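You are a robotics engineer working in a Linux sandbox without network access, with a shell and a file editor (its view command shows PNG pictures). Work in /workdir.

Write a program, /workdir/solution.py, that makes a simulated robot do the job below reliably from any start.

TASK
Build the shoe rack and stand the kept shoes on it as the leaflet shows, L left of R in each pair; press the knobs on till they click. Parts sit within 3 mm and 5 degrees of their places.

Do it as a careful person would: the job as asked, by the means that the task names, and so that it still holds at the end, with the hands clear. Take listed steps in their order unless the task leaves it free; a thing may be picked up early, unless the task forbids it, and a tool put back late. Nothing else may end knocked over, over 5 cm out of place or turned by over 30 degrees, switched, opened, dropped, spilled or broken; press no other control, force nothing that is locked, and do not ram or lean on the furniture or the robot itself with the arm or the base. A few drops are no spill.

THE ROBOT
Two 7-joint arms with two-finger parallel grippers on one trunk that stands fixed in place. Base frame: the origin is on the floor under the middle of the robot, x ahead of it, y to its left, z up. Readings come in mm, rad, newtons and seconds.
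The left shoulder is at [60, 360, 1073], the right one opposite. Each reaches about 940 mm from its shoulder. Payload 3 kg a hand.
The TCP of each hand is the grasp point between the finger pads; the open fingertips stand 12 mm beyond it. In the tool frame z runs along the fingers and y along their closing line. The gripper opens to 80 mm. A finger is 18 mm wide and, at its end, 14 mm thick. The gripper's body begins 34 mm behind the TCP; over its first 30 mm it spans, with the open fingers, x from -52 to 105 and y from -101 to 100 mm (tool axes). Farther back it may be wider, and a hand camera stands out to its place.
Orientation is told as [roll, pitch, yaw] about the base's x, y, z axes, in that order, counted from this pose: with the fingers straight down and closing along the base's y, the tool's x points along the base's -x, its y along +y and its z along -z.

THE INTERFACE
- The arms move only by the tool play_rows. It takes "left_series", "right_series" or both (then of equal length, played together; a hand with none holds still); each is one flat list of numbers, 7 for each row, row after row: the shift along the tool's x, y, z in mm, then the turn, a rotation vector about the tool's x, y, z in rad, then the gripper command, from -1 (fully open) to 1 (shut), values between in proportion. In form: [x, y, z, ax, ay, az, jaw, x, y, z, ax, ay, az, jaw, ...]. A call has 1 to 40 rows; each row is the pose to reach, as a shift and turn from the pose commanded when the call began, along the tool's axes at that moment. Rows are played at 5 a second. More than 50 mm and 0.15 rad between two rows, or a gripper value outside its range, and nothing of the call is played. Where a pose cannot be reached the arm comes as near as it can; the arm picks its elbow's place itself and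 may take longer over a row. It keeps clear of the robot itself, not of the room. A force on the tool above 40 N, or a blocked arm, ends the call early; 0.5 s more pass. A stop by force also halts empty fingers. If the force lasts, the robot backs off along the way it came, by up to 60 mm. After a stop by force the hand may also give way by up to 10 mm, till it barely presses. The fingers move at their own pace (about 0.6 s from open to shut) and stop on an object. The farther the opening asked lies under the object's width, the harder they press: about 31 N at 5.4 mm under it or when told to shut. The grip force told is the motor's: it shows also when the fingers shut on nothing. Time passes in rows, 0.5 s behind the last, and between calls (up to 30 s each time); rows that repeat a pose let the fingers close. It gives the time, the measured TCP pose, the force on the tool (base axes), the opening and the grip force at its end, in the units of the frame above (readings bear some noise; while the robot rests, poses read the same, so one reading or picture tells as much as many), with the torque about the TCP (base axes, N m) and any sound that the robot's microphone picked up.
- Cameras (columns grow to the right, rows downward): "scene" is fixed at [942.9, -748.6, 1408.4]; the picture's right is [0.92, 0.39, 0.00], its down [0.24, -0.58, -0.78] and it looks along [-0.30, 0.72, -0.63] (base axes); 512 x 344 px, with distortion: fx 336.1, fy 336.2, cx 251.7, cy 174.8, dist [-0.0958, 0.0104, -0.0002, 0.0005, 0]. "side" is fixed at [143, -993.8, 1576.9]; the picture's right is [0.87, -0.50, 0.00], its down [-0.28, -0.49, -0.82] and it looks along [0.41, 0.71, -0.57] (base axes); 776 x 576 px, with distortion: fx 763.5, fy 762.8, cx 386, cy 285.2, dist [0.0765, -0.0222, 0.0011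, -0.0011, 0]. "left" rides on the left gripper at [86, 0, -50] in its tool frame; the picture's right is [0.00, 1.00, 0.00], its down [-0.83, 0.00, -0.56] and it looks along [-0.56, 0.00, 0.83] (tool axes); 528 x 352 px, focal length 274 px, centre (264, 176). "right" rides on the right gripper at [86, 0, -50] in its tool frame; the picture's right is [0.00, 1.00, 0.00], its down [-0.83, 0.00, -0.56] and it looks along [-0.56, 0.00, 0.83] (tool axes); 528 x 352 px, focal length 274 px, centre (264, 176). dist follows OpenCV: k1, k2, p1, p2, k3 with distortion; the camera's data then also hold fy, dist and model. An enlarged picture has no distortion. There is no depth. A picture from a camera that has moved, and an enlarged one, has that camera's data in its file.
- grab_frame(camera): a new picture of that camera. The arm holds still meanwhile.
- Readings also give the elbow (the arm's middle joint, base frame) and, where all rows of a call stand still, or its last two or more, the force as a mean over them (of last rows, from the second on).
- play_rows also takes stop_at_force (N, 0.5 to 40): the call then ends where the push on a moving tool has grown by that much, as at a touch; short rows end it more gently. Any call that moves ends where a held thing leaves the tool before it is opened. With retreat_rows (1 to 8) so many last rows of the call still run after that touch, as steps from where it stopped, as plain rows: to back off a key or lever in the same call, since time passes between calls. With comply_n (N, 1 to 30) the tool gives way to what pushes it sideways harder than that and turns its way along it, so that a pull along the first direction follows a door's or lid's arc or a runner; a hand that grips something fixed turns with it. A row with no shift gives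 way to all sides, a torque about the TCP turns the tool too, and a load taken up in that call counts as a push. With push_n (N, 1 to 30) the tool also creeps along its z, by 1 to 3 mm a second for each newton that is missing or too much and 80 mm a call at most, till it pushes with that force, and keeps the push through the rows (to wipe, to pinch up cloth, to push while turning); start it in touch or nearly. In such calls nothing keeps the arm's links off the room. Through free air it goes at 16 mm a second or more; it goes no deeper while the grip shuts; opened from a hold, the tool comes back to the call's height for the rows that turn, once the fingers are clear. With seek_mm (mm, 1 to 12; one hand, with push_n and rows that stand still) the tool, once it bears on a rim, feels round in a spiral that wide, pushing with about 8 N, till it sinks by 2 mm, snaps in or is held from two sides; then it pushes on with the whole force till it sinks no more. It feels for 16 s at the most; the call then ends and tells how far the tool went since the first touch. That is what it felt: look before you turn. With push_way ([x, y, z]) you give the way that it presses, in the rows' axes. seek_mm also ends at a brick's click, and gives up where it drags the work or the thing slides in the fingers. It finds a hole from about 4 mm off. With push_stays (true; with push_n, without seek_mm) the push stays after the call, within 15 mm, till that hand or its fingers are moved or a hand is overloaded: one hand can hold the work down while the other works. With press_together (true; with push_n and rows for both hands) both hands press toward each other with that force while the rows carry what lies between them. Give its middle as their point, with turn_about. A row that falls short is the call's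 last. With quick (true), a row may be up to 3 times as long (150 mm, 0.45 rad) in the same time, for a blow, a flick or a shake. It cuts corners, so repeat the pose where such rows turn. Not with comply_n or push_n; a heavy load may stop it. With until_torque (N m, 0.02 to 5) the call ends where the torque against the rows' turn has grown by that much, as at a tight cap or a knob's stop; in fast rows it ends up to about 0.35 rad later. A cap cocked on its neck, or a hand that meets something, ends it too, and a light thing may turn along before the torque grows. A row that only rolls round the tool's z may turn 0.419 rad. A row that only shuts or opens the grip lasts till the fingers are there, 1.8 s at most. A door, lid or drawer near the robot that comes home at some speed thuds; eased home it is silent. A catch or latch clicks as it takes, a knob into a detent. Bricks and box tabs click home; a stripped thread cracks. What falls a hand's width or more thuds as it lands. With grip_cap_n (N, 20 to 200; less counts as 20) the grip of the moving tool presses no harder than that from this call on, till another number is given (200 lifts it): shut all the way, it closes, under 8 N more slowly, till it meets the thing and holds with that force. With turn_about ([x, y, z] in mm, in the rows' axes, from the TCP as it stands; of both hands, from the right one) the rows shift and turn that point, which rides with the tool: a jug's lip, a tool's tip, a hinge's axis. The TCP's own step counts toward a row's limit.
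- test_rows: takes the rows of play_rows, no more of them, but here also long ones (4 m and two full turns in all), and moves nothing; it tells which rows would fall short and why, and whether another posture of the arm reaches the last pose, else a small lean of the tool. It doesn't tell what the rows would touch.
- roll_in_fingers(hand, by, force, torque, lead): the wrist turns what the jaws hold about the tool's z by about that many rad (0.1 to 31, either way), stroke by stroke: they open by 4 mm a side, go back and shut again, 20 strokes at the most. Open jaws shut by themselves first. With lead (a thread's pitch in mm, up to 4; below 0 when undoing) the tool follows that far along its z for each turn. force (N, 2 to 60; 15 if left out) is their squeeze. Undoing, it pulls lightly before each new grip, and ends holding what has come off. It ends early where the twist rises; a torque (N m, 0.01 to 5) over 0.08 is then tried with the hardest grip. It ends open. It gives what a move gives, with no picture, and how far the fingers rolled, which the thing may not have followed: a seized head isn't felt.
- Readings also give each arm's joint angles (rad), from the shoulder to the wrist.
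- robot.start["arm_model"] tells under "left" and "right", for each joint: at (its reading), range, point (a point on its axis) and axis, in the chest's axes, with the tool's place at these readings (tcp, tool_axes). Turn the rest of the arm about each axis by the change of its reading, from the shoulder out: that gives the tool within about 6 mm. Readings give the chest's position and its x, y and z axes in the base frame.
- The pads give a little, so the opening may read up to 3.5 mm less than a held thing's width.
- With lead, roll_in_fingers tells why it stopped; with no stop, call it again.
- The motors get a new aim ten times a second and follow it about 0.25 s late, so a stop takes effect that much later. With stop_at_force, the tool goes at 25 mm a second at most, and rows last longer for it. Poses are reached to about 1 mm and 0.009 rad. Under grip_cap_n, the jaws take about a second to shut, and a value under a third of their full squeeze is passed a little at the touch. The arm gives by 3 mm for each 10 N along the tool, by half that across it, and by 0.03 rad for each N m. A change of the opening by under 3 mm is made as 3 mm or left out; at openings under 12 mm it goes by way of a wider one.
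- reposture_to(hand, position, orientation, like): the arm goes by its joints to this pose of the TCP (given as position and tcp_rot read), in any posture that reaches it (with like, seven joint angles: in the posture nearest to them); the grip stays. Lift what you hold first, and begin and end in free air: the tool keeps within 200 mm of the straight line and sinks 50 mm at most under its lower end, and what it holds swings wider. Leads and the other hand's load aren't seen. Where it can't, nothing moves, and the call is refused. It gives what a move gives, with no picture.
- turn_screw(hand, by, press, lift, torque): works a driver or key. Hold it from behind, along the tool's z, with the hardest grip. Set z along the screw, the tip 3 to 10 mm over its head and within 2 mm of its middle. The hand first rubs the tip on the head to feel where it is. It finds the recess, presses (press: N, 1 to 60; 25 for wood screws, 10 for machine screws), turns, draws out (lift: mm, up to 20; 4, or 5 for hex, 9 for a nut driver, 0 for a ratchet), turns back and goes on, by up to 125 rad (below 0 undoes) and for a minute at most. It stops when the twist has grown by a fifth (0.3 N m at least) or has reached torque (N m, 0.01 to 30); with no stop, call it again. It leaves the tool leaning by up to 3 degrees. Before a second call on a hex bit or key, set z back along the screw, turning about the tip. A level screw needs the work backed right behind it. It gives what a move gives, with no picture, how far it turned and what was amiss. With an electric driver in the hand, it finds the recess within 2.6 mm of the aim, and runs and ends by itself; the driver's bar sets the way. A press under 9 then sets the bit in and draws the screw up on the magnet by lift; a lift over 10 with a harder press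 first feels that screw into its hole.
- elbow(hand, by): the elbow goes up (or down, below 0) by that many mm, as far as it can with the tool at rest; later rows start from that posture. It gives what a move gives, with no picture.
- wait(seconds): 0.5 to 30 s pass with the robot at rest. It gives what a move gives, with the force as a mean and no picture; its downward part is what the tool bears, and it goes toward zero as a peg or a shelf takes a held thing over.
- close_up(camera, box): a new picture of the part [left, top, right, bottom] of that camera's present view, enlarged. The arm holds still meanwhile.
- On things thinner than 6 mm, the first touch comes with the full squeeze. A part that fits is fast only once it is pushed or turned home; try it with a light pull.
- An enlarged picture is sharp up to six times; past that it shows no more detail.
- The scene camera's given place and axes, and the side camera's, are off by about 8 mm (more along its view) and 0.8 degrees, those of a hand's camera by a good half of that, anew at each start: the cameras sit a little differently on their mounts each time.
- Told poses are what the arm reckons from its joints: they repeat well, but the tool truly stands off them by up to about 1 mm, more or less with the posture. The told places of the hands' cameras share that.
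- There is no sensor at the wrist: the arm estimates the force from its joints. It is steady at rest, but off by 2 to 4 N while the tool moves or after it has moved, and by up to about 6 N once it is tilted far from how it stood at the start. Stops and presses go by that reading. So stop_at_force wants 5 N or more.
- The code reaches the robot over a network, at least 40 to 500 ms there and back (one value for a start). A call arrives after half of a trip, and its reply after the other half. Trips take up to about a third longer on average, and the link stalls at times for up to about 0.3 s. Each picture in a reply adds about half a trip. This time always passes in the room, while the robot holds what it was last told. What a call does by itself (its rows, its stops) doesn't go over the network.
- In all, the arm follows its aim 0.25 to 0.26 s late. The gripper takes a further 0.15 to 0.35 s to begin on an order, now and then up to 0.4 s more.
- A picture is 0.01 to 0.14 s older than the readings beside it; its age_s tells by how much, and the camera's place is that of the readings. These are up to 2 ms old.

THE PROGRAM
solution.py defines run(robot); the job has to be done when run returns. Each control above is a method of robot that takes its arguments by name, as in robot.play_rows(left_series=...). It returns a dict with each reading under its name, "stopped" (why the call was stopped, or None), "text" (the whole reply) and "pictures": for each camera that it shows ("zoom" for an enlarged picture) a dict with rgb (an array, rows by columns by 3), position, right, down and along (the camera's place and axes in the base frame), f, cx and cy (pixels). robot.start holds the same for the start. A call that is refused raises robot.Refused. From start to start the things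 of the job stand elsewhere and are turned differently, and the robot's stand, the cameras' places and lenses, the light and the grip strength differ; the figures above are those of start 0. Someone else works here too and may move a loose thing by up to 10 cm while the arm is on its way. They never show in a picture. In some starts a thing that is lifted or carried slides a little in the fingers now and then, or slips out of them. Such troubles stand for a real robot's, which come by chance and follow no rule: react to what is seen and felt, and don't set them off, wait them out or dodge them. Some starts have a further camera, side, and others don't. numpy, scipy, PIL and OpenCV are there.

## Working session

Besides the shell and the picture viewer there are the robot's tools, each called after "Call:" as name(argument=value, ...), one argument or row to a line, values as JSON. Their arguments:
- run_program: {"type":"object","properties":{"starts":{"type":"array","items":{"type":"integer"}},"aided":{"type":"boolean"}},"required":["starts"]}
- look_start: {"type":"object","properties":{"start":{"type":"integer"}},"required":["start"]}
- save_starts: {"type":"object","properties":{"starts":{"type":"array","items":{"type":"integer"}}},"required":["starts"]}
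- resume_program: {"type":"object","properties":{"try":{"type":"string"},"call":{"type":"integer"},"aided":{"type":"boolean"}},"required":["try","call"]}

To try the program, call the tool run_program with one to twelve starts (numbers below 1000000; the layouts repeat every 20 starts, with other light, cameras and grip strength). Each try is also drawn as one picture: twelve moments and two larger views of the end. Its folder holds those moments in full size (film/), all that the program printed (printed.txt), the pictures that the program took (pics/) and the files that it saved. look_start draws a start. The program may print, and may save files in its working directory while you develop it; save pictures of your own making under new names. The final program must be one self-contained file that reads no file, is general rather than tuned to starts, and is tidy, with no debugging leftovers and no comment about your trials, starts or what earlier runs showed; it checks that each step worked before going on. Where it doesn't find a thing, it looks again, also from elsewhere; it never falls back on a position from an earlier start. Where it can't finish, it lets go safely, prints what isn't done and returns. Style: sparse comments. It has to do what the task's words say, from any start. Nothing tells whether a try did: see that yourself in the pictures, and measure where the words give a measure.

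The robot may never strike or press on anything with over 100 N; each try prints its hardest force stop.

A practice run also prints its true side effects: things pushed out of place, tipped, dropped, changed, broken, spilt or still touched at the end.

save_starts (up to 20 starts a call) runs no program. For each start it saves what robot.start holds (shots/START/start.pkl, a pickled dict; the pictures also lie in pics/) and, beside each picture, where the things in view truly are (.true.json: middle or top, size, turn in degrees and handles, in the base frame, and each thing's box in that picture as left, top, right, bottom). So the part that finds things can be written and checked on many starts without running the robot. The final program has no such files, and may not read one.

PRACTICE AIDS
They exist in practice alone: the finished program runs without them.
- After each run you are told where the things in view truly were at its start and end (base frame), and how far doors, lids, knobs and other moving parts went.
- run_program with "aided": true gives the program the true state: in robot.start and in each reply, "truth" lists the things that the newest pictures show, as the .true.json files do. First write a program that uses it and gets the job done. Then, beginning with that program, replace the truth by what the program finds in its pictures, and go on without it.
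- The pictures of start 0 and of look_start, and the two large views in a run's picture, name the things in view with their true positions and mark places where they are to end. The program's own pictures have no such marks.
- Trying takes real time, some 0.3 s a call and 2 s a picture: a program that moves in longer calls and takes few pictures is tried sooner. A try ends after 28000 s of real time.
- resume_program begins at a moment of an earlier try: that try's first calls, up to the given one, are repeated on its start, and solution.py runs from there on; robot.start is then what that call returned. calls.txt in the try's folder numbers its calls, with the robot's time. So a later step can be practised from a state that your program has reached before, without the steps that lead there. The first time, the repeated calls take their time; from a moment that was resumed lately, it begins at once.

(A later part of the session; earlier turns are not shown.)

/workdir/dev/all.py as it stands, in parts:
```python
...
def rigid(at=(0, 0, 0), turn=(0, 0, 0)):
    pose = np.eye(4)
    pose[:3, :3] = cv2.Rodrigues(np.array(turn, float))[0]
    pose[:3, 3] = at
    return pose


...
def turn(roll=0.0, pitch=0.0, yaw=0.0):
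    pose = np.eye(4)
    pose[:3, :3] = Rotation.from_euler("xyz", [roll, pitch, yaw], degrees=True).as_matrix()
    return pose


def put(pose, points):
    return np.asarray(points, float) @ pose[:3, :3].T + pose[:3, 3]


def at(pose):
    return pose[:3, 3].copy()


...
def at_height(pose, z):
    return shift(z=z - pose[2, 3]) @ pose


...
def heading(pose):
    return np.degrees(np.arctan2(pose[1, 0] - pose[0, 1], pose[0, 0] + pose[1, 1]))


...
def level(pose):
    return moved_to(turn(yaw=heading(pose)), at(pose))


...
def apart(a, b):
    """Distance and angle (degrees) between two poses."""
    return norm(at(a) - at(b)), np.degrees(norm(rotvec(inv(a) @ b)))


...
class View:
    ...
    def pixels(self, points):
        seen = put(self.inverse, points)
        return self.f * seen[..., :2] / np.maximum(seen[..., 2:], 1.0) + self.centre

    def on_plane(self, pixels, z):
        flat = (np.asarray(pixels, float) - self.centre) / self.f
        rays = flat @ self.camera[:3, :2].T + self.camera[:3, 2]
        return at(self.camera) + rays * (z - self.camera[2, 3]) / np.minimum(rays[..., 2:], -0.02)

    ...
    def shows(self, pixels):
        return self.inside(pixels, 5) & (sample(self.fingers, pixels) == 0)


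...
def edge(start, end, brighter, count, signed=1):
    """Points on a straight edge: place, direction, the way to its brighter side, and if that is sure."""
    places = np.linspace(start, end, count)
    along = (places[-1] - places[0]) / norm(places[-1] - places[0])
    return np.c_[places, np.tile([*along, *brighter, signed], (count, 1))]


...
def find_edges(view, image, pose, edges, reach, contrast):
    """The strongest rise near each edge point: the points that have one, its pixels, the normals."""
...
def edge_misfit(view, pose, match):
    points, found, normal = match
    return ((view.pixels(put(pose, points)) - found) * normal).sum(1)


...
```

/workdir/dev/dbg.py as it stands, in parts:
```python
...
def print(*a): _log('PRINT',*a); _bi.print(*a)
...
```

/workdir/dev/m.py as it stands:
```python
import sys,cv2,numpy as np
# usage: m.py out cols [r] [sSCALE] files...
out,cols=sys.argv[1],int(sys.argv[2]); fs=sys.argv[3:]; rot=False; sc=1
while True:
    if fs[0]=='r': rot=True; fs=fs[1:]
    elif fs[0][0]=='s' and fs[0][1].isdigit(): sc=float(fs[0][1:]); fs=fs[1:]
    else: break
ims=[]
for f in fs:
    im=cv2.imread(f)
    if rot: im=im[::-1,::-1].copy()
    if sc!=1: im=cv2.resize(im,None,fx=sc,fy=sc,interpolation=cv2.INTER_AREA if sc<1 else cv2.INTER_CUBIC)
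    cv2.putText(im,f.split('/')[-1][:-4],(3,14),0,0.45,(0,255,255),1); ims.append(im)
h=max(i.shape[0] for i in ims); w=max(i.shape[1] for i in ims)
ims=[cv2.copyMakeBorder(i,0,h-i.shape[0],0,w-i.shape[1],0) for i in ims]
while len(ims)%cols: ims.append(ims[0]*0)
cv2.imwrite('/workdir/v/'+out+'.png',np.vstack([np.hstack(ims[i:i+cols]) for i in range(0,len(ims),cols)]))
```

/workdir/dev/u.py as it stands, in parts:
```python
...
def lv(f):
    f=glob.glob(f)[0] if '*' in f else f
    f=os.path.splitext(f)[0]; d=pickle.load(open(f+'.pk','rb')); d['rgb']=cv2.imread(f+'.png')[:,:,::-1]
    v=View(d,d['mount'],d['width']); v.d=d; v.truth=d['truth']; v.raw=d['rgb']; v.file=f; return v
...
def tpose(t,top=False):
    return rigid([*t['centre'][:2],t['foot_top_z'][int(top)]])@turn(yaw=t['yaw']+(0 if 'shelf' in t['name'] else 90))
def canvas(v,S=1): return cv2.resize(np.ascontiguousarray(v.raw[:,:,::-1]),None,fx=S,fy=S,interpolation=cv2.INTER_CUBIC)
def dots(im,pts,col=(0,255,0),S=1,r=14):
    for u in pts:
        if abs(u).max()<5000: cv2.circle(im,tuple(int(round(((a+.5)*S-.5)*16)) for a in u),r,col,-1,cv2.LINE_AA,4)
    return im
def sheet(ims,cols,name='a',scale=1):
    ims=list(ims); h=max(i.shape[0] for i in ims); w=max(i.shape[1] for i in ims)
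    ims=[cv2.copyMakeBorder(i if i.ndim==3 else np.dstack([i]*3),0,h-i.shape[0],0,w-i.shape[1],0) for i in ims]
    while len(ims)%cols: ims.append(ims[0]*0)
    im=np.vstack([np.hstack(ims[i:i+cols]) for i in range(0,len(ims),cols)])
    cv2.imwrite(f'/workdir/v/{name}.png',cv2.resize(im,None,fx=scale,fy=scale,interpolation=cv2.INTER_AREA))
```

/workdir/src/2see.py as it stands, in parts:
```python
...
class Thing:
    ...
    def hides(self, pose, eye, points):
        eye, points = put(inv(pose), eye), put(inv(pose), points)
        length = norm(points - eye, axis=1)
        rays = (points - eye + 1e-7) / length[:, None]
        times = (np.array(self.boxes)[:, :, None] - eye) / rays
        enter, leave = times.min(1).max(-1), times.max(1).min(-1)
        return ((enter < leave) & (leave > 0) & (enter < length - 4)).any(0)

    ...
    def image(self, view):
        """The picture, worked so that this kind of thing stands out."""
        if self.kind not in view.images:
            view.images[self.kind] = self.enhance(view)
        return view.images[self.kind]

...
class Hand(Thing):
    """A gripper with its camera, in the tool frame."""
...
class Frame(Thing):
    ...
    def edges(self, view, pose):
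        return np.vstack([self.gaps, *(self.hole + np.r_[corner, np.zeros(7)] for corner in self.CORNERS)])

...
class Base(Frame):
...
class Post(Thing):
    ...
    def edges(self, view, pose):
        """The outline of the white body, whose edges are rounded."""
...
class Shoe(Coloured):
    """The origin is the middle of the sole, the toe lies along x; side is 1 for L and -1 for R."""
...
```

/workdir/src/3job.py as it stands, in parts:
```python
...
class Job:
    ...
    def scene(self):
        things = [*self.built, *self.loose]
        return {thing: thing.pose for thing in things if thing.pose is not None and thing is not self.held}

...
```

```bash
cd /workdir && ls runs | tail -8; cat dev/u.py; cut -c1-200 runs/012_start13/log.txt | head -90
```

```text
010_start6
011_start1
011_start13
011_start14
011_start6
012_start1
012_start13
012_start6
import pickle,glob,json,sys,os
_src=''.join(open(f).read() for f in sorted(glob.glob('/workdir/src/[0-9]*.py')))
exec(compile(_src,'/workdir/dev/all.py','exec')); open('/workdir/dev/all.py','w').write(_src)
np.set_printoptions(precision=2,suppress=True,linewidth=170)
def lv(f):
    f=glob.glob(f)[0] if '*' in f else f
    f=os.path.splitext(f)[0]; d=pickle.load(open(f+'.pk','rb')); d['rgb']=cv2.imread(f+'.png')[:,:,::-1]
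    v=View(d,d['mount'],d['width']); v.d=d; v.truth=d['truth']; v.raw=d['rgb']; v.file=f; return v
def sv(s,cam):
    d=pickle.load(open(f'/workdir/shots/{s}/start.pkl','rb')); p=d['pictures'][cam]
    v=View(p,MOUNT,79.9); v=View(p,rough_mount(v),79.9); v.raw=p['rgb']; v.truth=json.load(open(f'/workdir/shots/{s}/pics/000_{cam}.true.json'))['things']; return v
def tpose(t,top=False):
    return rigid([*t['centre'][:2],t['foot_top_z'][int(top)]])@turn(yaw=t['yaw']+(0 if 'shelf' in t['name'] else 90))
def canvas(v,S=1): return cv2.resize(np.ascontiguousarray(v.raw[:,:,::-1]),None,fx=S,fy=S,interpolation=cv2.INTER_CUBIC)
def dots(im,pts,col=(0,255,0),S=1,r=14):
    for u in pts:
        if abs(u).max()<5000: cv2.circle(im,tuple(int(round(((a+.5)*S-.5)*16)) for a in u),r,col,-1,cv2.LINE_AA,4)
    return im
def sheet(ims,cols,name='a',scale=1):
    ims=list(ims); h=max(i.shape[0] for i in ims); w=max(i.shape[1] for i in ims)
    ims=[cv2.copyMakeBorder(i if i.ndim==3 else np.dstack([i]*3),0,h-i.shape[0],0,w-i.shape[1],0) for i in ims]
    while len(ims)%cols: ims.append(ims[0]*0)
    im=np.vstack([np.hstack(ims[i:i+cols]) for i in range(0,len(ims),cols)])
    cv2.imwrite(f'/workdir/v/{name}.png',cv2.resize(im,None,fx=scale,fy=scale,interpolation=cv2.INTER_AREA))
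  16 fit0 spot_rack base [10] s0.86 [ 2.4 -0.9 -1.1] [-0.   0.   0.8] err [0.2 0.2] z -1.3 yaw -0.2 tilt 0.0/0
  16 fit1 spot_rack-measure_rack base [10] s0.87 [ 2.3 -0.8 -0.9] [-0.   0.1  0.8] err [0.1 0.4] z -1.2 yaw -0.2 tilt 0.1/0
  20 fit2 find-notice boot L [12] s0.50 [ 0.1  0.9 -0. ] [ 0.  0. -0.] err [-1.1  1.8] z -0.0 yaw 2.0 tilt 0.0/0
  20 fit3 find-notice boot R [12] s0.78 [-0.2 -0.8 -0.2] [ 0.   0.1 -2.4] err [-1.4  0.1] z -0.2 yaw -0.4 tilt 0.1/0
  21 fit4 find-notice boot L [13] s0.80 [-0.7  0.9 -0.2] [-0.1  0.1  4.5] err [-1.1  0.2] z -0.2 yaw -0.5 tilt 0.1/0
  21 fit5 find-notice boot R [13] s0.58 [-0.7 -1.6 -0.3] [-0.1  0.1  0.9] err [-1.1 -2.4] z -0.3 yaw -4.1 tilt 0.1/0
  22 fit6 find-notice strap shoe L [14] s0.72 [-0.5  1.9 -0.1] [-0.   0.   3.8] err [-1.2  1. ] z -0.1 yaw -0.2 tilt 0.0/0
  22 fit7 find-notice strap shoe R [14] s0.49 [-0.3  0.5 -0. ] [-0.  -0.   1.6] err [-1.  -0.4] z -0.0 yaw -2.4 tilt 0.0/0
  23 fit8 find-notice strap shoe L [15] s0.55 [-0.8  1.1 -0. ] [-0.   0.   1.8] err [-1.1  1.7] z -0.0 yaw 2.8 tilt 0.0/0
  23 fit9 find-notice strap shoe R [15] s0.76 [-1.4 -0.7 -0.2] [ 0.   0.1 -1. ] err [-1.7 -0.2] z -0.2 yaw 0.0 tilt 0.1/0
  24 fit10 find-notice trainer L [16] s0.72 [0.7 0.5 0. ] [-0.  -0.  -3.8] err [-1.   0.9] z 0.0 yaw -0.8 tilt 0.0/0
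  24 fit11 find-notice trainer R [16] s0.51 [ 0.3 -1.3 -0.1] [-0.  0. -6.] err [-1.4 -0.9] z -0.1 yaw -3.0 tilt 0.0/0
  26 fit12 take boot L [17] s0.83 [ 0.8  0.  -0.3] [ 0.   0.  -0.3] err [-0.4  0.2] z -0.4 yaw -0.8 tilt 0.1/0
  26 fit13 take boot R [17] s0.61 [ 0.8 -1.9 -0. ] [-0.   0.  -3.6] err [-0.2 -1.8] z -0.2 yaw -4.2 tilt 0.0/0
  28 fit14 take boot L [17, 18] s0.82 [-0.3  0.4 -0.2] [ 0.   0.1 -0. ] err [-0.6  0.6] z -0.6 yaw -0.9 tilt 0.1/0
  28 fit15 take boot R [17, 18] s0.59 [-0.2 -1.8  0.2] [ 0.   0.  -3.3] err [-0.5 -1.6] z -0.3 yaw -4.2 tilt 0.0/0
  31 take-feel right [693.8, -305.0, 823.3] [  0. -14.  94.] F [0.1, 1.8, 3.0] w 63.9 0.0   t41
  32 take-jaws right [692.7, -304.7, 823.6] [ -0. -14.  94.] F [-0.1, 0.7, 5.5] w 48.7 21.0   t43
  33 fit16 take-measure_held boot L [19] s0.39 [ 0.7 -0.2  0. ] [ 0.7 -3.7  0.2] err [0.5 2.3] z -0.3 yaw -1.2 tilt 3.8/1
  36 fit17 spot_rack-measure_rack base [20] s0.97 [-1.2 -0.8 -1.1] [ 0.1  0.  -0.1] err [-1.2 -0.3] z -1.4 yaw -0.3 tilt 0.1/0
  38 fit18 stand_shoe-measure_held boot L [21] s0.36 [-1.5 -0.3  0.8] [ 0.6 -1.3  0.4] err [0.4 2.2] z 1.6 yaw -2.0 tilt 1.5/1
  40 lower-feel right [670.5, 142.7, 842.9] [ -0. -14.  86.] F [-1.1, 1.1, 3.8] w 48.0 19.1 stopped in row 7 (right hand): the force on the tool changed by as much as was asked; the   t64
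  44 fit19 spot_rack-measure_rack base [22] s0.90 [-0.2  0.  -1. ] [-0.   0.2 -0.1] err [-1.5 -0.3] z -1.2 yaw -0.4 tilt 0.2/0
  45 fit20 inspect boot L [23] s0.78 [-0.1  0.9 -0.1] [ 0.  -0.   1.2] err [-1.  1.] z -0.6 yaw -0.2 tilt 0.2/0
  48 fit21 find-notice boot L [25] s0.50 [ 0.6  0.8 -0. ] [0.  0.  0.3] err [-0.9  1.7] z -0.0 yaw 2.3 tilt 0.0/0
  48 fit22 find-notice boot R [25] s0.81 [ 0.3 -1.  -0.2] [ 0.   0.1 -2.4] err [-1.1 -0.1] z -0.2 yaw -0.4 tilt 0.1/0
  49 fit23 find-notice strap shoe L [26] s0.72 [-1.8  1.6 -0.1] [-0.   0.   3.7] err [-1.   0.7] z -0.1 yaw -0.3 tilt 0.0/0
  49 fit24 find-notice strap shoe R [26] s0.47 [-1.3  0.4  0.1] [ 0.  -0.   1.6] err [-0.5 -0.5] z 0.1 yaw -2.4 tilt 0.0/0
  50 fit25 find-notice strap shoe L [27] s0.51 [-0.8  1.5 -0. ] [ 0.  -0.   1.6] err [-0.6  1.2] z -0.0 yaw 2.6 tilt 0.0/0
  50 fit26 find-notice strap shoe R [27] s0.73 [-1.4 -0.3 -0.2] [ 0.   0.1 -0.8] err [-1.2 -0.5] z -0.2 yaw 0.2 tilt 0.1/0
  51 fit27 find-notice trainer L [28] s0.71 [0.6 0.4 0. ] [-0.  -0.  -3.7] err [-0.7  0.7] z 0.0 yaw -0.7 tilt 0.0/0
  51 fit28 find-notice trainer R [28] s0.47 [ 0.  -1.3 -0.1] [-0.   0.  -6.1] err [-1.3 -1.1] z -0.1 yaw -3.1 tilt 0.0/0
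  53 fit29 take boot L [29] s0.60 [ 0.1  1.5 -0.2] [0.  0.  2.5] err [-1.   1.4] z -0.4 yaw 2.2 tilt 0.0/0
  53 fit30 take boot R [29] s0.82 [ 0.1 -0.1 -0.2] [-0.   0.1  0.2] err [-1.  -0.2] z -0.4 yaw -0.1 tilt 0.1/0
  55 fit31 take boot L [29, 30] s0.61 [-0.1  2.3 -0.4] [0.  0.  2.4] err [-1.   2.1] z -0.8 yaw 2.3 tilt 0.0/0
  55 fit32 take boot R [29, 30] s0.85 [-0.   0.3 -0.1] [ 0.   0.1 -0. ] err [-1.   0.1] z -0.6 yaw -0.1 tilt 0.1/0
  58 take-feel right [528.9, -137.0, 822.7] [ 0.  0. 88.] F [-1.1, 1.4, 3.0] w 63.9 0.1   t98
  59 take-jaws right [528.6, -136.9, 823.6] [-0.  0. 88.] F [-1.7, -0.2, 2.3] w 48.7 19.6   t100
  60 fit33 take-measure_held boot R [31] s0.33 [ 1.7 -0.   0.3] [-0.1 -3.9  1.1] err [-0.2  0.6] z -0.8 yaw -1.2 tilt 3.9/0
  63 fit34 spot_rack-measure_rack base [32] s0.87 [ 0.2 -0.1 -2.1] [0.1 0.2 0.1] err [-1.2 -0.4] z -2.3 yaw -0.3 tilt 0.2/0
  65 fit35 stand_shoe-measure_held boot R [33] s0.29 [2.7 0.1 0.3] [ 0.  -4.4  0.7] err [-0.  -0.3] z 0.5 yaw -0.0 tilt 4.6/1
  67 lower-feel right [666.0, 80.7, 842.0] [-1. -0. 85.] F [0.1, 1.4, 2.8] w 48.4 19.8 stopped in row 7 (right hand): the force on the tool changed by as much as was asked; the   t120
  71 fit36 spot_rack-measure_rack base [34] s0.87 [-0.1  0.3 -1.1] [ 0.   0.2 -0.1] err [-1.3 -0.1] z -1.3 yaw -0.4 tilt 0.2/0
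  72 fit37 inspect boot R [35] s0.82 [-0.4  0.2 -0.1] [-0.1 -0.  -0.3] err [-1.  -0.3] z -0.7 yaw 0.3 tilt 0.1/0
  75 fit38 find-notice post [36] s0.94 [3.2 5.7 0.1] [-0.1  0.1  0.3] err [ 0.  -1.4] z -0.1 yaw 2.3 tilt 0.1/0
  75 fit39 find-notice post [36] s0.93 [6.  6.3 0.2] [-0.1  0.   2. ] err [-0.3 -1.7] z -0.0 yaw 4.0 tilt 0.1/0
  75 fit40 find-notice post [36] s0.91 [6.2 4.7 0.1] [ 0.   0.  -1.5] err [-0.  -0.5] z -0.1 yaw 0.5 tilt 0.1/0
  75 fit41 find-notice post [36] s0.91 [5.4 4.4 0.1] [-0.1 -0.  -6.2] err [-0.9 -1.7] z -0.1 yaw -4.2 tilt 0.1/0
  75 fit42 find-notice post [36] s0.34 [-4.5 -2.5 -0. ] [ 0.  -0.   4.5] err [ -31.7 -160.7] z -0.3 yaw 6.5 tilt 0.0/0
  75 fit43 find-notice post [36] s0.21 [-4.7  9.2 -0. ] [ -0.    0.  -12.3] err [  16. -254.] z -0.3 yaw -10.3 tilt 0.0/0
  77 fit44 take post [37] s0.82 [0.1 1.5 0.1] [-0.1 -0.  -3.1] err [0.1 0.1] z -0.1 yaw -0.8 tilt 0.1/0
  79 fit45 take post [37, 38] s0.85 [0.1 0.  0.1] [-0.1 -0.   0.3] err [0.1 0.1] z 0.1 yaw -0.5 tilt 0.1/0
  82 take-feel left [559.3, 324.9, 869.8] [  0. -14.  -3.] F [0.3, -0.4, -0.2] w 33.8 0.1   t156
  83 take-jaws left [559.5, 324.9, 869.7] [  0. -14.  -3.] F [0.5, -0.5, -0.1] w 17.4 24.3   t158
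  84 fit46 take-measure_held post [39] s0.98 [4.  0.2 3.6] [-0.2 -3.3  0.1] err [-0.2  0.3] z -4.4 yaw -0.6 tilt 3.3/0
  87 fit47 spot_rack-measure_rack base [40] s0.80 [ 0.9 -0.4 -0.5] [-0.   0.1  0.1] err [-0.4 -0.6] z -0.8 yaw -0.3 tilt 0.1/0
  90 fit48 line_up-measure_held post [42] s0.81 [ 1.9  0.  -1.1] [ 0.1 -1.  -0.1] err [-2.5  0.3] z -3.6 yaw -0.2 tilt 1.0/3
  90 fit49 line_up-measure_rack base [41] s0.96 [ 1.   0.9 -0. ] [-0.  0.  0.] err [0.7 0.2] z -0.8 yaw -0.2 tilt 0.1/0
  92 lower-feel left [766.1, -43.8, 897.1] [ -0. -10.  -4.] F [0.7, 1.1, 0.9] w 17.4 23.9 stopped in row 6 (left hand): the force on the tool changed by as much as was asked; the c  t174
  93 PRINT the post did not go into its socket
  95 fit50 spot_rack-measure_rack base [43] s0.78 [-0.8 -0.9 -0.6] [ 0.   0.1 -0.1] err [-0.2 -0.6] z -0.9 yaw -0.3 tilt 0.1/0
  98 fit51 line_up-measure_held post [45] s0.81 [ 0.7 -0.1 -0.6] [-0.1 -0.1 -0.3] err [-3.1  0.2] z -2.8 yaw -0.1 tilt 0.2/5
  98 fit52 line_up-measure_rack base [44] s0.96 [ 1.2  0.6 -0. ] [-0.  0.  0.] err [ 1.  -0.1] z -0.9 yaw -0.2 tilt 0.1/0
 100 lower-feel left [768.1, -43.2, 897.1] [  0. -10.  -5.] F [-0.4, 1.1, 0.7] w 17.4 24.2 stopped in row 6 (left hand): the force on the tool changed by as much as was asked; the c  t190
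 101 PRINT the post did not go into its socket
 103 fit53 spot_rack-measure_rack base [46] s0.80 [-1.2 -0.2 -0.3] [ 0.   0.1 -0.1] err [-0.2 -0.2] z -0.5 yaw -0.3 tilt 0.1/0
 106 fit54 line_up-measure_held post [48] s0.80 [ 0.5  0.  -0.3] [-0.2  0.5  0.2] err [-3.4 -0.2] z -2.4 yaw 0.5 tilt 0.5/5
 106 fit55 line_up-measure_rack base [47] s0.96 [0.8 0.3 0. ] [-0.  0.  0.] err [0.6 0. ] z -0.5 yaw -0.3 tilt 0.1/0
 108 lower-feel left [768.3, -42.9, 896.7] [ -1. -10.  -5.] F [0.0, 0.6, 1.1] w 17.4 24.2 stopped in row 6 (left hand): the force on the tool changed by as much as was asked; the c  t206
 109 PRINT the post did not go into its socket
```

```bash
cd /workdir/dev && cat > t5.py <<'E'
from u import *
ims=[]
for f in ['v039*','v041*','v042*','v038*']:
    v=lv('/workdir/runs/012_start13/'+f+'.png'); ims.append(canvas(v)); print(v.file,v.raw.shape,v.f)
sheet(ims,2)
E
python t5.py
```

```text
/workdir/runs/012_start13/v039_take-measure_held (352, 528, 3) 274.5
/workdir/runs/012_start13/v041_fit_post-line_up (352, 528, 3) 1188.1
/workdir/runs/012_start13/v042_line_up-measure_held (352, 528, 3) 276.9
/workdir/runs/012_start13/v038_take (352, 528, 3) 418.3
```

View /workdir/v/a.png

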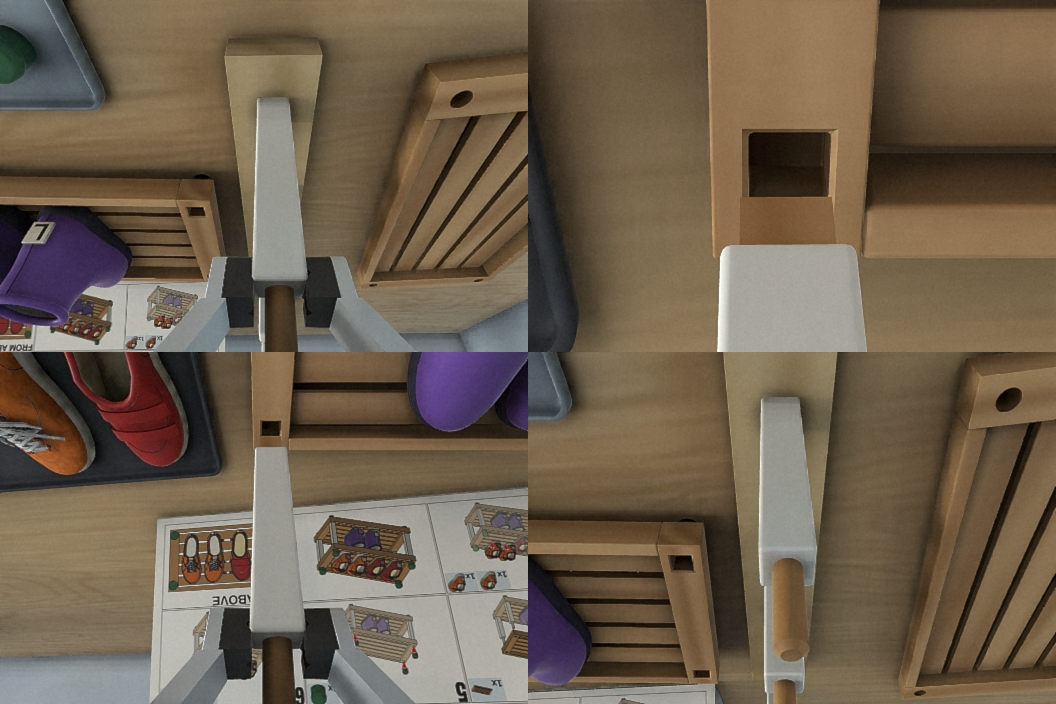

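```bash
cd /workdir/dev && cat > t5.py <<'E'
from u import *
v=lv('/workdir/runs/012_start13/v041*.png')
print([ (t['name'],t['centre'],t['yaw'],t['tilt']) for t in v.truth])
b=[t for t in v.truth if t['name'].endswith('base')][0]; P=tpose(b,True); P=P@turn(yaw=180*(abs(heading(P))>90)); print(b)
def rk(px,z): return put(inv(P),v.on_plane(px,774+z))
for n,px,z in [('dark',(749-528,133),-1.2),('dark',(828-528,133),-1.2),('cham',(742-528,129),0),('cham',(838-528,130),0),('outer',(709-528,130),0),('inner',(871-528,130),0),('far',(900-528,257),0),('slatedge',(950-528,146),-12.5),('rail',(950-528,205),0),('gap',(950-528,10),-12.5)]:
    print(n,rk(px,z))
S=2
im=canvas(v,S); B=Base(); e=B.edges(v,P); dots(im,v.pixels(put(P,e[:,:3])),S=S,r=24)
v2=lv('/workdir/runs/012_start13/v040*.png'); im2=canvas(v2,S); dots(im2,v2.pixels(put(P,e[:,:3])),S=S)
sheet([im,im2],1)
E
python t5.py
```

```text
[('shoe rack base', [703.0, 109.0, 757.0], -94.0, 0), ('slatted rack shelf', [699.0, 513.0, 751.0], -86.0, 0), ('rack post', [760.0, -44.0, 879.0], -94.0, 3), ('rack post', [634.0, 323.0, 823.0], -92.0, 0), ('rack post', [709.0, 320.0, 823.0], -92.0, 0), ('rack post', [784.0, 318.0, 823.0], -92.0, 0), ('toddler boot', [705.0, 140.0, 801.0], -93.0, 0), ('toddler boot', [700.0, 78.0, 801.0], -95.0, 0), ('toddler strap shoe', [564.0, -223.0, 767.0], -86.0, 0), ('toddler strap shoe', [725.0, -136.0, 767.0], -91.0, 0), ('toddler trainer', [565.0, -306.0, 774.0], -93.0, 0), ('toddler trainer', [726.0, -219.0, 774.0], -87.0, 0), ('rack knob', [523.0, 181.0, 756.0], 87.0, 0), ('rack knob', [520.0, 127.0, 756.0], 87.0, 0), ('rack knob', [518.0, 73.0, 756.0], 87.0, 0), ('rack knob', [515.0, 19.0, 756.0], 87.0, 0)]
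{'name': 'shoe rack base', 'centre': [703.0, 109.0, 757.0], 'size': [320.0, 168.0, 34.0], 'yaw': -94.0, 'tilt': 0, 'foot_top_z': [740.0, 774.0]}
dark [  60.84 -153.78   -1.2 ]
dark [  60.9  -140.97   -1.2 ]
cham [  59.64 -154.9     0.  ]
cham [  59.88 -139.46    0.  ]
outer [  59.78 -160.2     0.  ]
inner [  59.9  -134.15    0.  ]
far [  82.54 -127.58    0.  ]
slatedge [  68.35 -119.03  -12.5 ]
rail [  72.87 -119.98    0.  ]
gap [  45.9  -121.59  -12.5 ]
```

View /workdir/v/a.png

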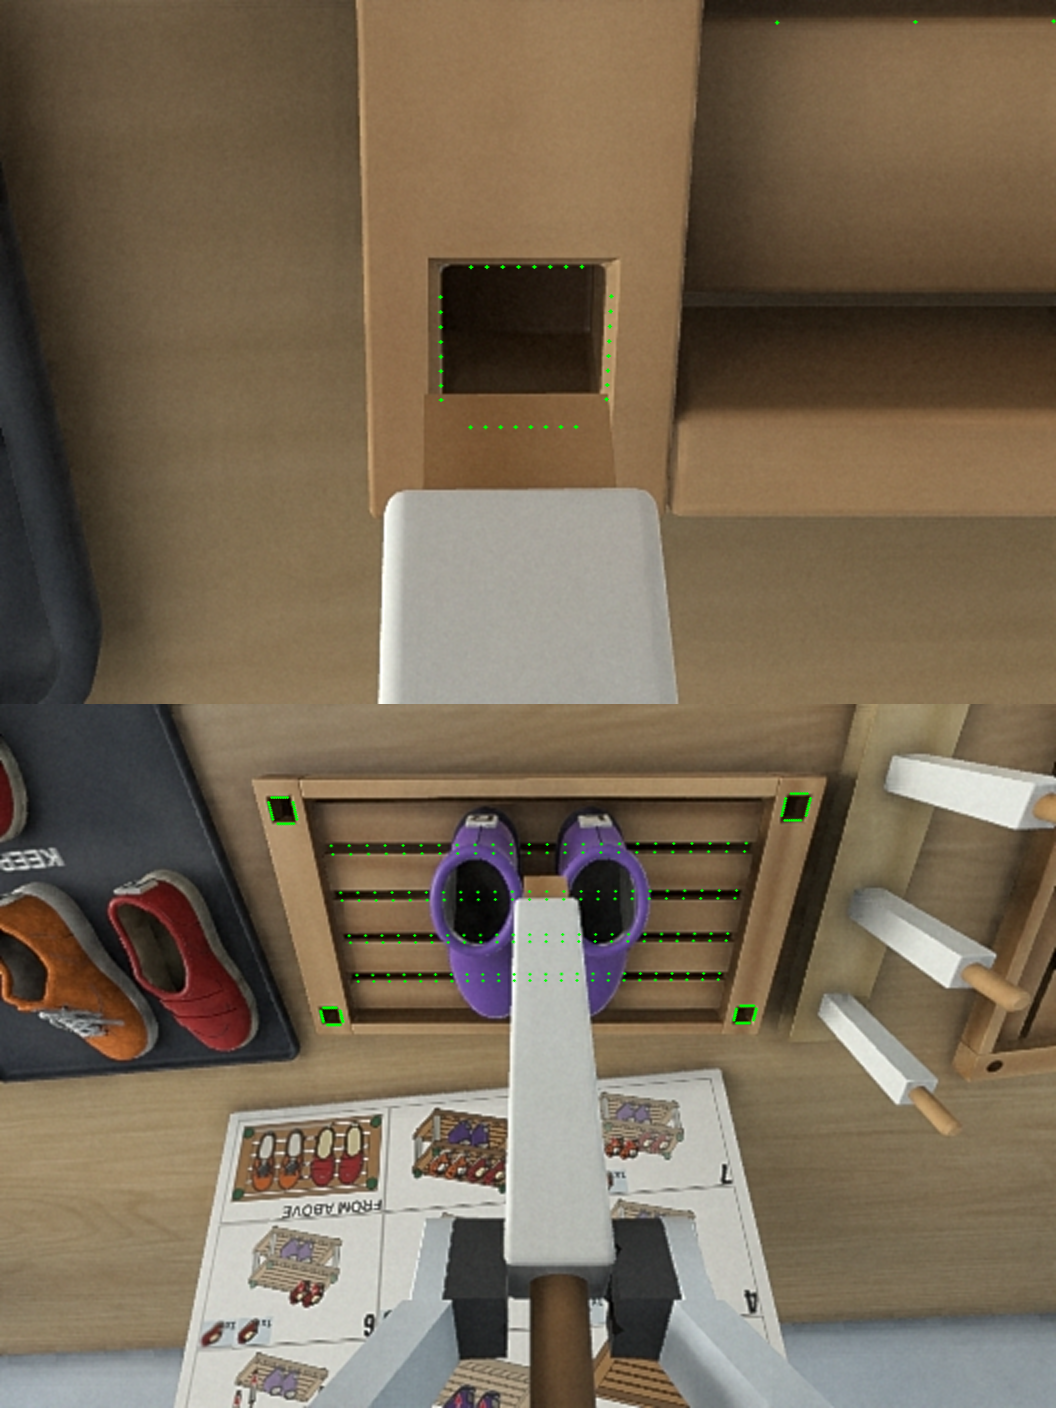

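```bash
cd /workdir/dev && cat >> u.py <<'E'
def mk(name):
    if name=='hand': return Hand(80)
    if name[-2:] in(' L',' R'): return Shoe(name[:-2],1 if name[-1]=='L' else -1)
    return dict(base=Base,shelf=Shelf,post=Post,knob=Knob)[name]()
def fits(run):
    for i,F in enumerate(pickle.load(open(f'/workdir/runs/{run}/fits.pkk','rb'))):
        F['i']=i; F['run']=run; F['name']=F['parts'][0][0]; yield F
def load(F):
    parts={mk(n):p for n,p in F['parts']}; views=[]
    for n,sc in F['views']:
        v=lv(f"/workdir/runs/{F['run']}/v{n:03d}*.png"); v.scene={}
        for nm,p in sc:
            if not any(str(t)==nm and apart(p,F['prior']@o)[0]<25 for t,o in parts.items()): v.scene[mk(nm)]=p
        views.append(v)
    return parts,views
E
cat > t6.py <<'E'
from u import *
def holes(h,z): return np.vstack([edge((*(h * u + 4.5 * u[::-1]), z), (*(h * u - 4.5 * u[::-1]), z), (*u, 0), 8) for u in np.array([(1, 0), (0, 1), (-1, 0), (0, -1)])])
M=[]
for run in ['012_start1','012_start6','012_start13']:
  for F in fits(run):
    if F['name']!='base' or F['share']<.7 or 'line_up' in F['who']: continue
    parts,views=load(F); v=views[0]; P=F['pose']; B=list(parts)[0]
    e=B.edges(v,P); e=e[v.shows(v.pixels(put(P,e[:,:3])))]
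    for o,p in {**v.scene,**{t:P@q for t,q in parts.items()}}.items(): e=e[~o.hides(p,at(v.camera),put(P,e[:,:3]))]
    m=find_edges(v,B.image(v),P,e,2.5,.06)
    b=[t for t in v.truth if t['name'].endswith('base')][0]
    M.append((v,P,m,b))
print(len(M))
def warp(p,q):
    p=p.copy(); g=p[:,2]<-5; c=np.sign(p[:,:2])*[68,147]; d=p[:,:2]-c
    h=~g; k=abs(d)>6.9
    p[h,:2]=(c+d+k*np.sign(d)*q[0]+np.sign(p[:,:2])*[q[4],0])[h]; p[h,2]=-1.2
    ax=abs(p[:,0]); way=np.where((abs(ax-12)<.1)|(abs(ax-41)<.1),-1,1)
    p[g,0]+=(np.sign(p[:,0])*(way*q[1]+q[3]*ax/43))[g]; p[g,2]+=q[2]; return p
def res(x):
    q=x[:5]; r=[]
    for i,(v,P,m,b) in enumerate(M):
        y=x[5+6*i:11+6*i]; T=at_height(level(P),774)@rigid(y[:3],np.radians(y[3:]))
        r+=[edge_misfit(v,T,(warp(m[0],q),m[1],m[2])),y[3:5]*3]
    return np.concatenate(r)
s=least_squares(res,np.zeros(5+6*len(M)),loss='soft_l1',f_scale=.3); print(s.x[:5])
for i,(v,P,m,b) in enumerate(M):
    y=s.x[5+6*i:11+6*i]; T=at_height(level(P),774)@rigid(y[:3],np.radians(y[3:])); print(v.file[14:40],at(T)-b['centre']-[0,0,17],y[3:])
E
OMP_NUM_THREADS=1 python t6.py
```

```text
48
[-0.66  0.06 -0.96 -0.   -0.03]
012_start1/v010_spot_rack [0.4  1.07 0.04] [0.07 0.03 0.05]
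012_start1/v010_spot_rack [0.4  1.07 0.04] [0.07 0.03 0.05]
012_start1/v020_stand_shoe [-1.67 -0.12 -0.72] [0.03 0.33 0.01]
012_start1/v022_inspect [-1.2  -0.15 -0.79] [ 0.03  0.14 -0.02]
012_start1/v032_stand_shoe [-1.55 -0.11 -0.64] [0.08 0.21 0.04]
012_start1/v034_inspect [-1.21 -0.04 -0.77] [0.06 0.05 0.05]
012_start1/v040_line_up-wa [-1.53  0.01 -0.32] [ 0.07  0.14 -0.08]
012_start1/v043_line_up-wa [-1.37 -0.25 -0.8 ] [-0.09  0.18 -0.01]
012_start1/v046_line_up-wa [-1.55 -0.21 -0.57] [ 0.01  0.08 -0.08]
012_start6/v010_spot_rack [-0.28  0.17 -1.7 ] [ 0.11 -0.01 -0.  ]
012_start6/v010_spot_rack [-0.28  0.17 -1.7 ] [ 0.11 -0.01 -0.02]
012_start6/v021_stand_shoe [-0.82 -0.73 -1.24] [0.18 0.18 0.08]
012_start6/v023_inspect [-1.05 -0.21 -0.86] [-0.04 -0.05  0.01]
012_start6/v034_stand_shoe [-0.77 -0.38 -0.87] [0.09 0.14 0.  ]
012_start6/v036_inspect [-0.71 -0.23 -0.82] [-0.06 -0.06 -0.03]
012_start6/v047_watch_rack [-0.83 -0.15 -1.18] [ 0.06 -0.05  0.02]
012_start6/v051_find_rack- [-67.7  392.87 -12.63] [-0.04 -0.08  0.01]
012_start6/v059_find_rack- [-63.97 391.66 -11.27] [-0.18  0.02 -0.05]
012_start6/v078_find_rack- [-0.56 -0.52 -0.89] [-0.02 -0.02 -0.05]
012_start6/v086_watch_rack [-0.47 -0.17 -1.17] [ 0.05 -0.1  -0.  ]
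012_start6/v090_find_rack- [-67.66 392.81 -12.67] [-0.06 -0.08  0.  ]
012_start6/v098_find_rack- [-63.9  391.87 -11.47] [-0.16  0.02 -0.05]
012_start6/v117_find_rack- [-0.81 -0.9  -1.22] [-0.01 -0.    0.01]
012_start6/v120_inspect [-1.25 -0.92 -1.7 ] [0.39 0.04 0.26]
012_start6/v130_line_up-wa [-0.54 -0.07 -0.77] [ 0.04  0.01 -0.53]
012_start6/v142_watch_rack [ 0.05 -0.26 -0.16] [ 0.13 -0.16  0.12]
012_start6/v146_find_rack- [-67.11 392.47 -10.74] [-0.09 -0.12 -0.01]
012_start6/v147_find_rack- [ 0.38  0.15 -0.08] [ 0.12 -0.33  0.07]
012_start6/v154_find_rack- [-63.12 391.88 -10.36] [-0.25  0.02 -0.12]
012_start6/v155_find_rack- [ 0.8   0.58 -0.28] [ 0.15 -0.18  0.1 ]
012_start6/v169_find_rack- [  43101.19 5152036.39   -2374.29] [  -0.    -0.  -107.9]
012_start6/v180_watch_rack [ 0.61  0.68 -0.19] [ 0.1  -0.19 -0.32]
012_start6/v184_watch_rack [-0.03  0.47 -1.1 ] [ 0.06 -0.08  0.04]
012_start6/v192_find_rack- [-61.9  392.6  -10.57] [-0.   -0.14 -0.03]
012_start6/v196_find_rack- [-62.08 393.5  -12.46] [ 0.02 -0.27  0.02]
012_start6/v200_find_rack- [-66.91 393.98 -10.33] [-0.22 -0.2  -0.05]
012_start6/v208_find_rack- [-63.43 394.86 -16.76] [ 0.04 -0.   -0.06]
012_start6/v215_find_rack- [  18205.29 5445160.48    7873.05] [ -0.    -0.   -65.75]
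012_start6/v223_watch_rack [ 0.15 -0.35 -0.14] [ 0.03 -0.16 -0.27]
012_start13/v010_spot_rack [ 0.32  0.29 -0.62] [-0.    0.06  0.01]
012_start13/v010_spot_rack [ 0.33  0.29 -0.62] [-0.    0.06  0.01]
012_start13/v020_stand_sho [-1.05 -0.24 -0.72] [ 0.05 -0.   -0.07]
012_start13/v022_inspect [-1.05  0.14 -1.15] [-0.05  0.05  0.01]
012_start13/v032_stand_sho [-1.21 -0.33 -1.29] [ 0.04  0.16 -0.03]
012_start13/v034_inspect [-1.01  0.09 -1.35] [-0.01 -0.    0.03]
012_start13/v040_line_up-w [-0.26 -0.62  0.15] [0.04 0.27 0.04]
012_start13/v043_line_up-w [-0.14 -0.46  0.13] [0.02 0.16 0.05]
012_start13/v046_line_up-w [-0.08 -0.23  0.26] [0.09 0.2  0.09]
```

```bash
cd /workdir && grep -v "notice" runs/012_start6/log.txt | cut -c1-170 | sed -n '8,45p'; cd dev; python m.py a 2 ../runs/012_start6/v042*.png ../runs/012_start6/v047*.png ../runs/012_start6/v120*.png ../runs/012_start6/v130*.png
```

```text
  33 take-jaws right [553.5, -300.1, 825.4] [ 0.  0. 92.] F [-3.8, -2.3, 3.8] w 47.9 25.0   t48
  34 fit18 take-measure_held boot L [20] s0.24 [-0.5  0.   1.4] [-0.1 -3.1  0.9] err [-1.   2.4] z -2.7 yaw -1.2 tilt 3.1/0
  37 fit19 spot_rack-measure_rack base [21] s0.89 [-0.2 -0.  -2.1] [ 0.1  0.2 -0.2] err [-0.9 -0.6] z -2.3 yaw -0.1 tilt 0.2/0
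  39 fit20 stand_shoe-measure_held boot L [22] s0.19 [-1.   0.1  1.4] [-0.3 -1.9  0.8] err [-0.3  2. ] z 2.5 yaw -2.2 tilt 2.1/2
  41 lower-feel right [553.5, 131.3, 845.5] [ 0. -0. 89.] F [0.4, 0.2, -0.2] w 46.8 28.0 stopped in row 7 (right hand): the force on the tool changed by as much as was as
  45 fit21 spot_rack-measure_rack base [23] s0.83 [-0.5 -0.1 -0.7] [0.  0.1 0. ] err [-1.4 -0.8] z -0.9 yaw -0.1 tilt 0.1/0
  46 fit22 inspect boot L [24] s0.79 [ 1.4  0.2 -0.1] [-0.   0.   0.6] err [-0.3 -0.1] z -0.3 yaw -0.4 tilt 0.1/0
  55 fit33 take boot L [31] s0.62 [ 0.3  2.2 -0.1] [0.  0.  2.5] err [0.2 0.9] z -0.3 yaw 2.3 tilt 0.0/0
  55 fit34 take boot R [31] s0.83 [0.3 0.5 0. ] [-0.   0.1  0.3] err [ 0.1 -0.8] z -0.2 yaw 0.1 tilt 0.1/0
  57 fit35 take boot L [31, 32] s0.60 [-0.2  1.6 -0.3] [0.  0.  2.3] err [0.1 0.9] z -0.5 yaw 2.4 tilt 0.0/0
  57 fit36 take boot R [31, 32] s0.80 [-0.  -0.2 -0. ] [-0.   0.1 -0. ] err [ 0.1 -0.9] z -0.2 yaw 0.1 tilt 0.1/0
  60 take-feel right [397.5, -125.4, 824.4] [ 0.  0. 85.] F [-0.2, -0.4, 1.6] w 63.7 0.1   t103
  61 take-jaws right [396.6, -125.6, 825.5] [ 0. -0. 85.] F [-3.1, -1.0, 3.4] w 47.5 27.5   t105
  62 fit37 take-measure_held boot R [33] s0.31 [ 2.3 -0.1  0.2] [ 0.2 -4.1  0.8] err [-0.2  0.3] z -1.1 yaw -0.7 tilt 4.1/0
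  65 fit38 spot_rack-measure_rack base [34] s0.86 [ 0.5  0.2 -1.5] [0.2 0.2 0.1] err [-0.9 -0.5] z -1.8 yaw -0.0 tilt 0.3/0
  67 fit39 stand_shoe-measure_held boot R [35] s0.30 [ 1.4 -0.   0.4] [ 0.  -2.8  1.3] err [0.5 0.2] z 3.5 yaw -1.7 tilt 2.7/2
  69 lower-feel right [551.5, 67.7, 845.7] [ 0. -0. 89.] F [-1.5, -0.3, 0.8] w 47.2 25.7 stopped in row 6 (right hand): the force on the tool changed by as much as was as
  73 fit40 spot_rack-measure_rack base [36] s0.81 [ 0.1 -0.3 -0.5] [ 0.1  0.2 -0. ] err [-0.8 -0.8] z -0.8 yaw -0.1 tilt 0.2/0
  74 fit41 inspect boot R [37] s0.78 [ 0.1 -1.  -0.1] [-0. -0. -0.] err [-0.2 -0.3] z -0.2 yaw -0.1 tilt 0.1/0
  79 fit48 take post [39] s0.80 [ 1.4  2.8 -0.1] [-0.   0.  -9.3] err [-0.1  1.6] z -0.2 yaw 0.7 tilt 0.0/0
  81 fit49 take post [39, 40] s0.88 [-0.1 -0.2  0. ] [-0.1 -0.1  0.5] err [-0.3  1.5] z -0.2 yaw 1.2 tilt 0.1/0
  84 take-feel left [416.8, 334.1, 869.3] [  0.   0. -93.] F [0.7, -1.1, -0.8] w 33.5 0.0   t164
  85 take-jaws left [416.3, 334.5, 868.9] [  0.   0. -93.] F [1.7, -2.4, 1.7] w 17.3 31.1   t166
  86 fit50 take-measure_held post [41] s0.89 [-0.5 -0.6  1.2] [-0.3 -0.2 -0.6] err [-0.8 -0.2] z -1.5 yaw 0.8 tilt 0.4/1
  89 fit51 spot_rack-measure_rack base [42] s0.59 [-0.7 -1.2 -0.7] [0.1 0.1 0.1] err [-1.5 -2. ] z -1.0 yaw 0.1 tilt 0.1/0
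  90 fit52 watch_rack-spot_rack base [43] s0.67 [ 1.8  1.6 -2.7] [-0.  -0.1 -1. ] err [-0.6 -0.5] z -3.0 yaw 0.0 tilt 0.1/0
  90 fit53 spot_rack-measure_rack base [43] s0.60 [ 1.3  0.6 -1.1] [ 0.2  0.1 -0.9] err [-1.2 -1.5] z -1.3 yaw 0.1 tilt 0.2/0
  91 fit54 watch_rack-spot_rack base [44] s0.22 [ 11.6   0.6 -12. ] [-0.  -0.   3.1] err [  36.2 -205.6] z -12.3 yaw 4.1 tilt 0.0/0
  92 fit55 watch_rack-spot_rack base [45] s0.16 [ 1.3  2.3 -9. ] [-0.   0.   1.4] err [ -4.2 192.2] z -9.3 yaw 4.9 tilt 0.0/0
  94 fit56 spot_rack-measure_rack base [46] s0.69 [-1.4 -0.7 -0.2] [0.1 0.2 0.1] err [-2.3 -1.5] z -0.4 yaw 0.0 tilt 0.2/0
  95 fit57 watch_rack-spot_rack base [47] s0.72 [ 1.9 -0.8 -1.9] [ 0.  -0.1 -0.9] err [-1.  -0.3] z -2.2 yaw 0.1 tilt 0.1/0
  95 fit58 spot_rack-measure_rack base [47] s0.66 [ 1.3 -1.5 -0.8] [ 0.2  0.1 -0.8] err [-1.6 -1. ] z -1.0 yaw 0.2 tilt 0.3/0
  96 fit59 watch_rack-spot_rack base [48] s0.38 [ 3.2 -2.1 -4. ] [-0.  -0.  -1.5] err [  -2.7 -148.6] z -4.2 yaw -0.5 tilt 0.0/0
  97 fit60 watch_rack-spot_rack base [49] s0.31 [ 2.6  5.4 -2. ] [-0.  -0.   0.7] err [ -0.3 182.9] z -2.2 yaw 1.7 tilt 0.0/0
  99 fit61 spot_rack-measure_rack base [50] s0.64 [-0.6 -0.9 -1. ] [0.1 0.  0.1] err [-1.4 -1.7] z -1.2 yaw 0.0 tilt 0.1/0
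 100 fit62 find_rack-spot_rack base [51] s0.79 [ 14.6  -1.7 -12.4] [-0.1  0.   0.1] err [-68.5 392. ] z -12.7 yaw 81.1 tilt 0.1/0
 101 fit63 find_rack-spot_rack base [52] s0.67 [ 3.   0.1 -2.2] [ 0.  -0.1 -1. ] err [-0.7 -0. ] z -2.5 yaw 0.0 tilt 0.1/0
 101 fit64 spot_rack-measure_rack base [52] s0.62 [ 2.4 -0.8 -0.9] [ 0.4  0.1 -0.8] err [-1.3 -0.8] z -1.2 yaw 0.2 tilt 0.4/0
```

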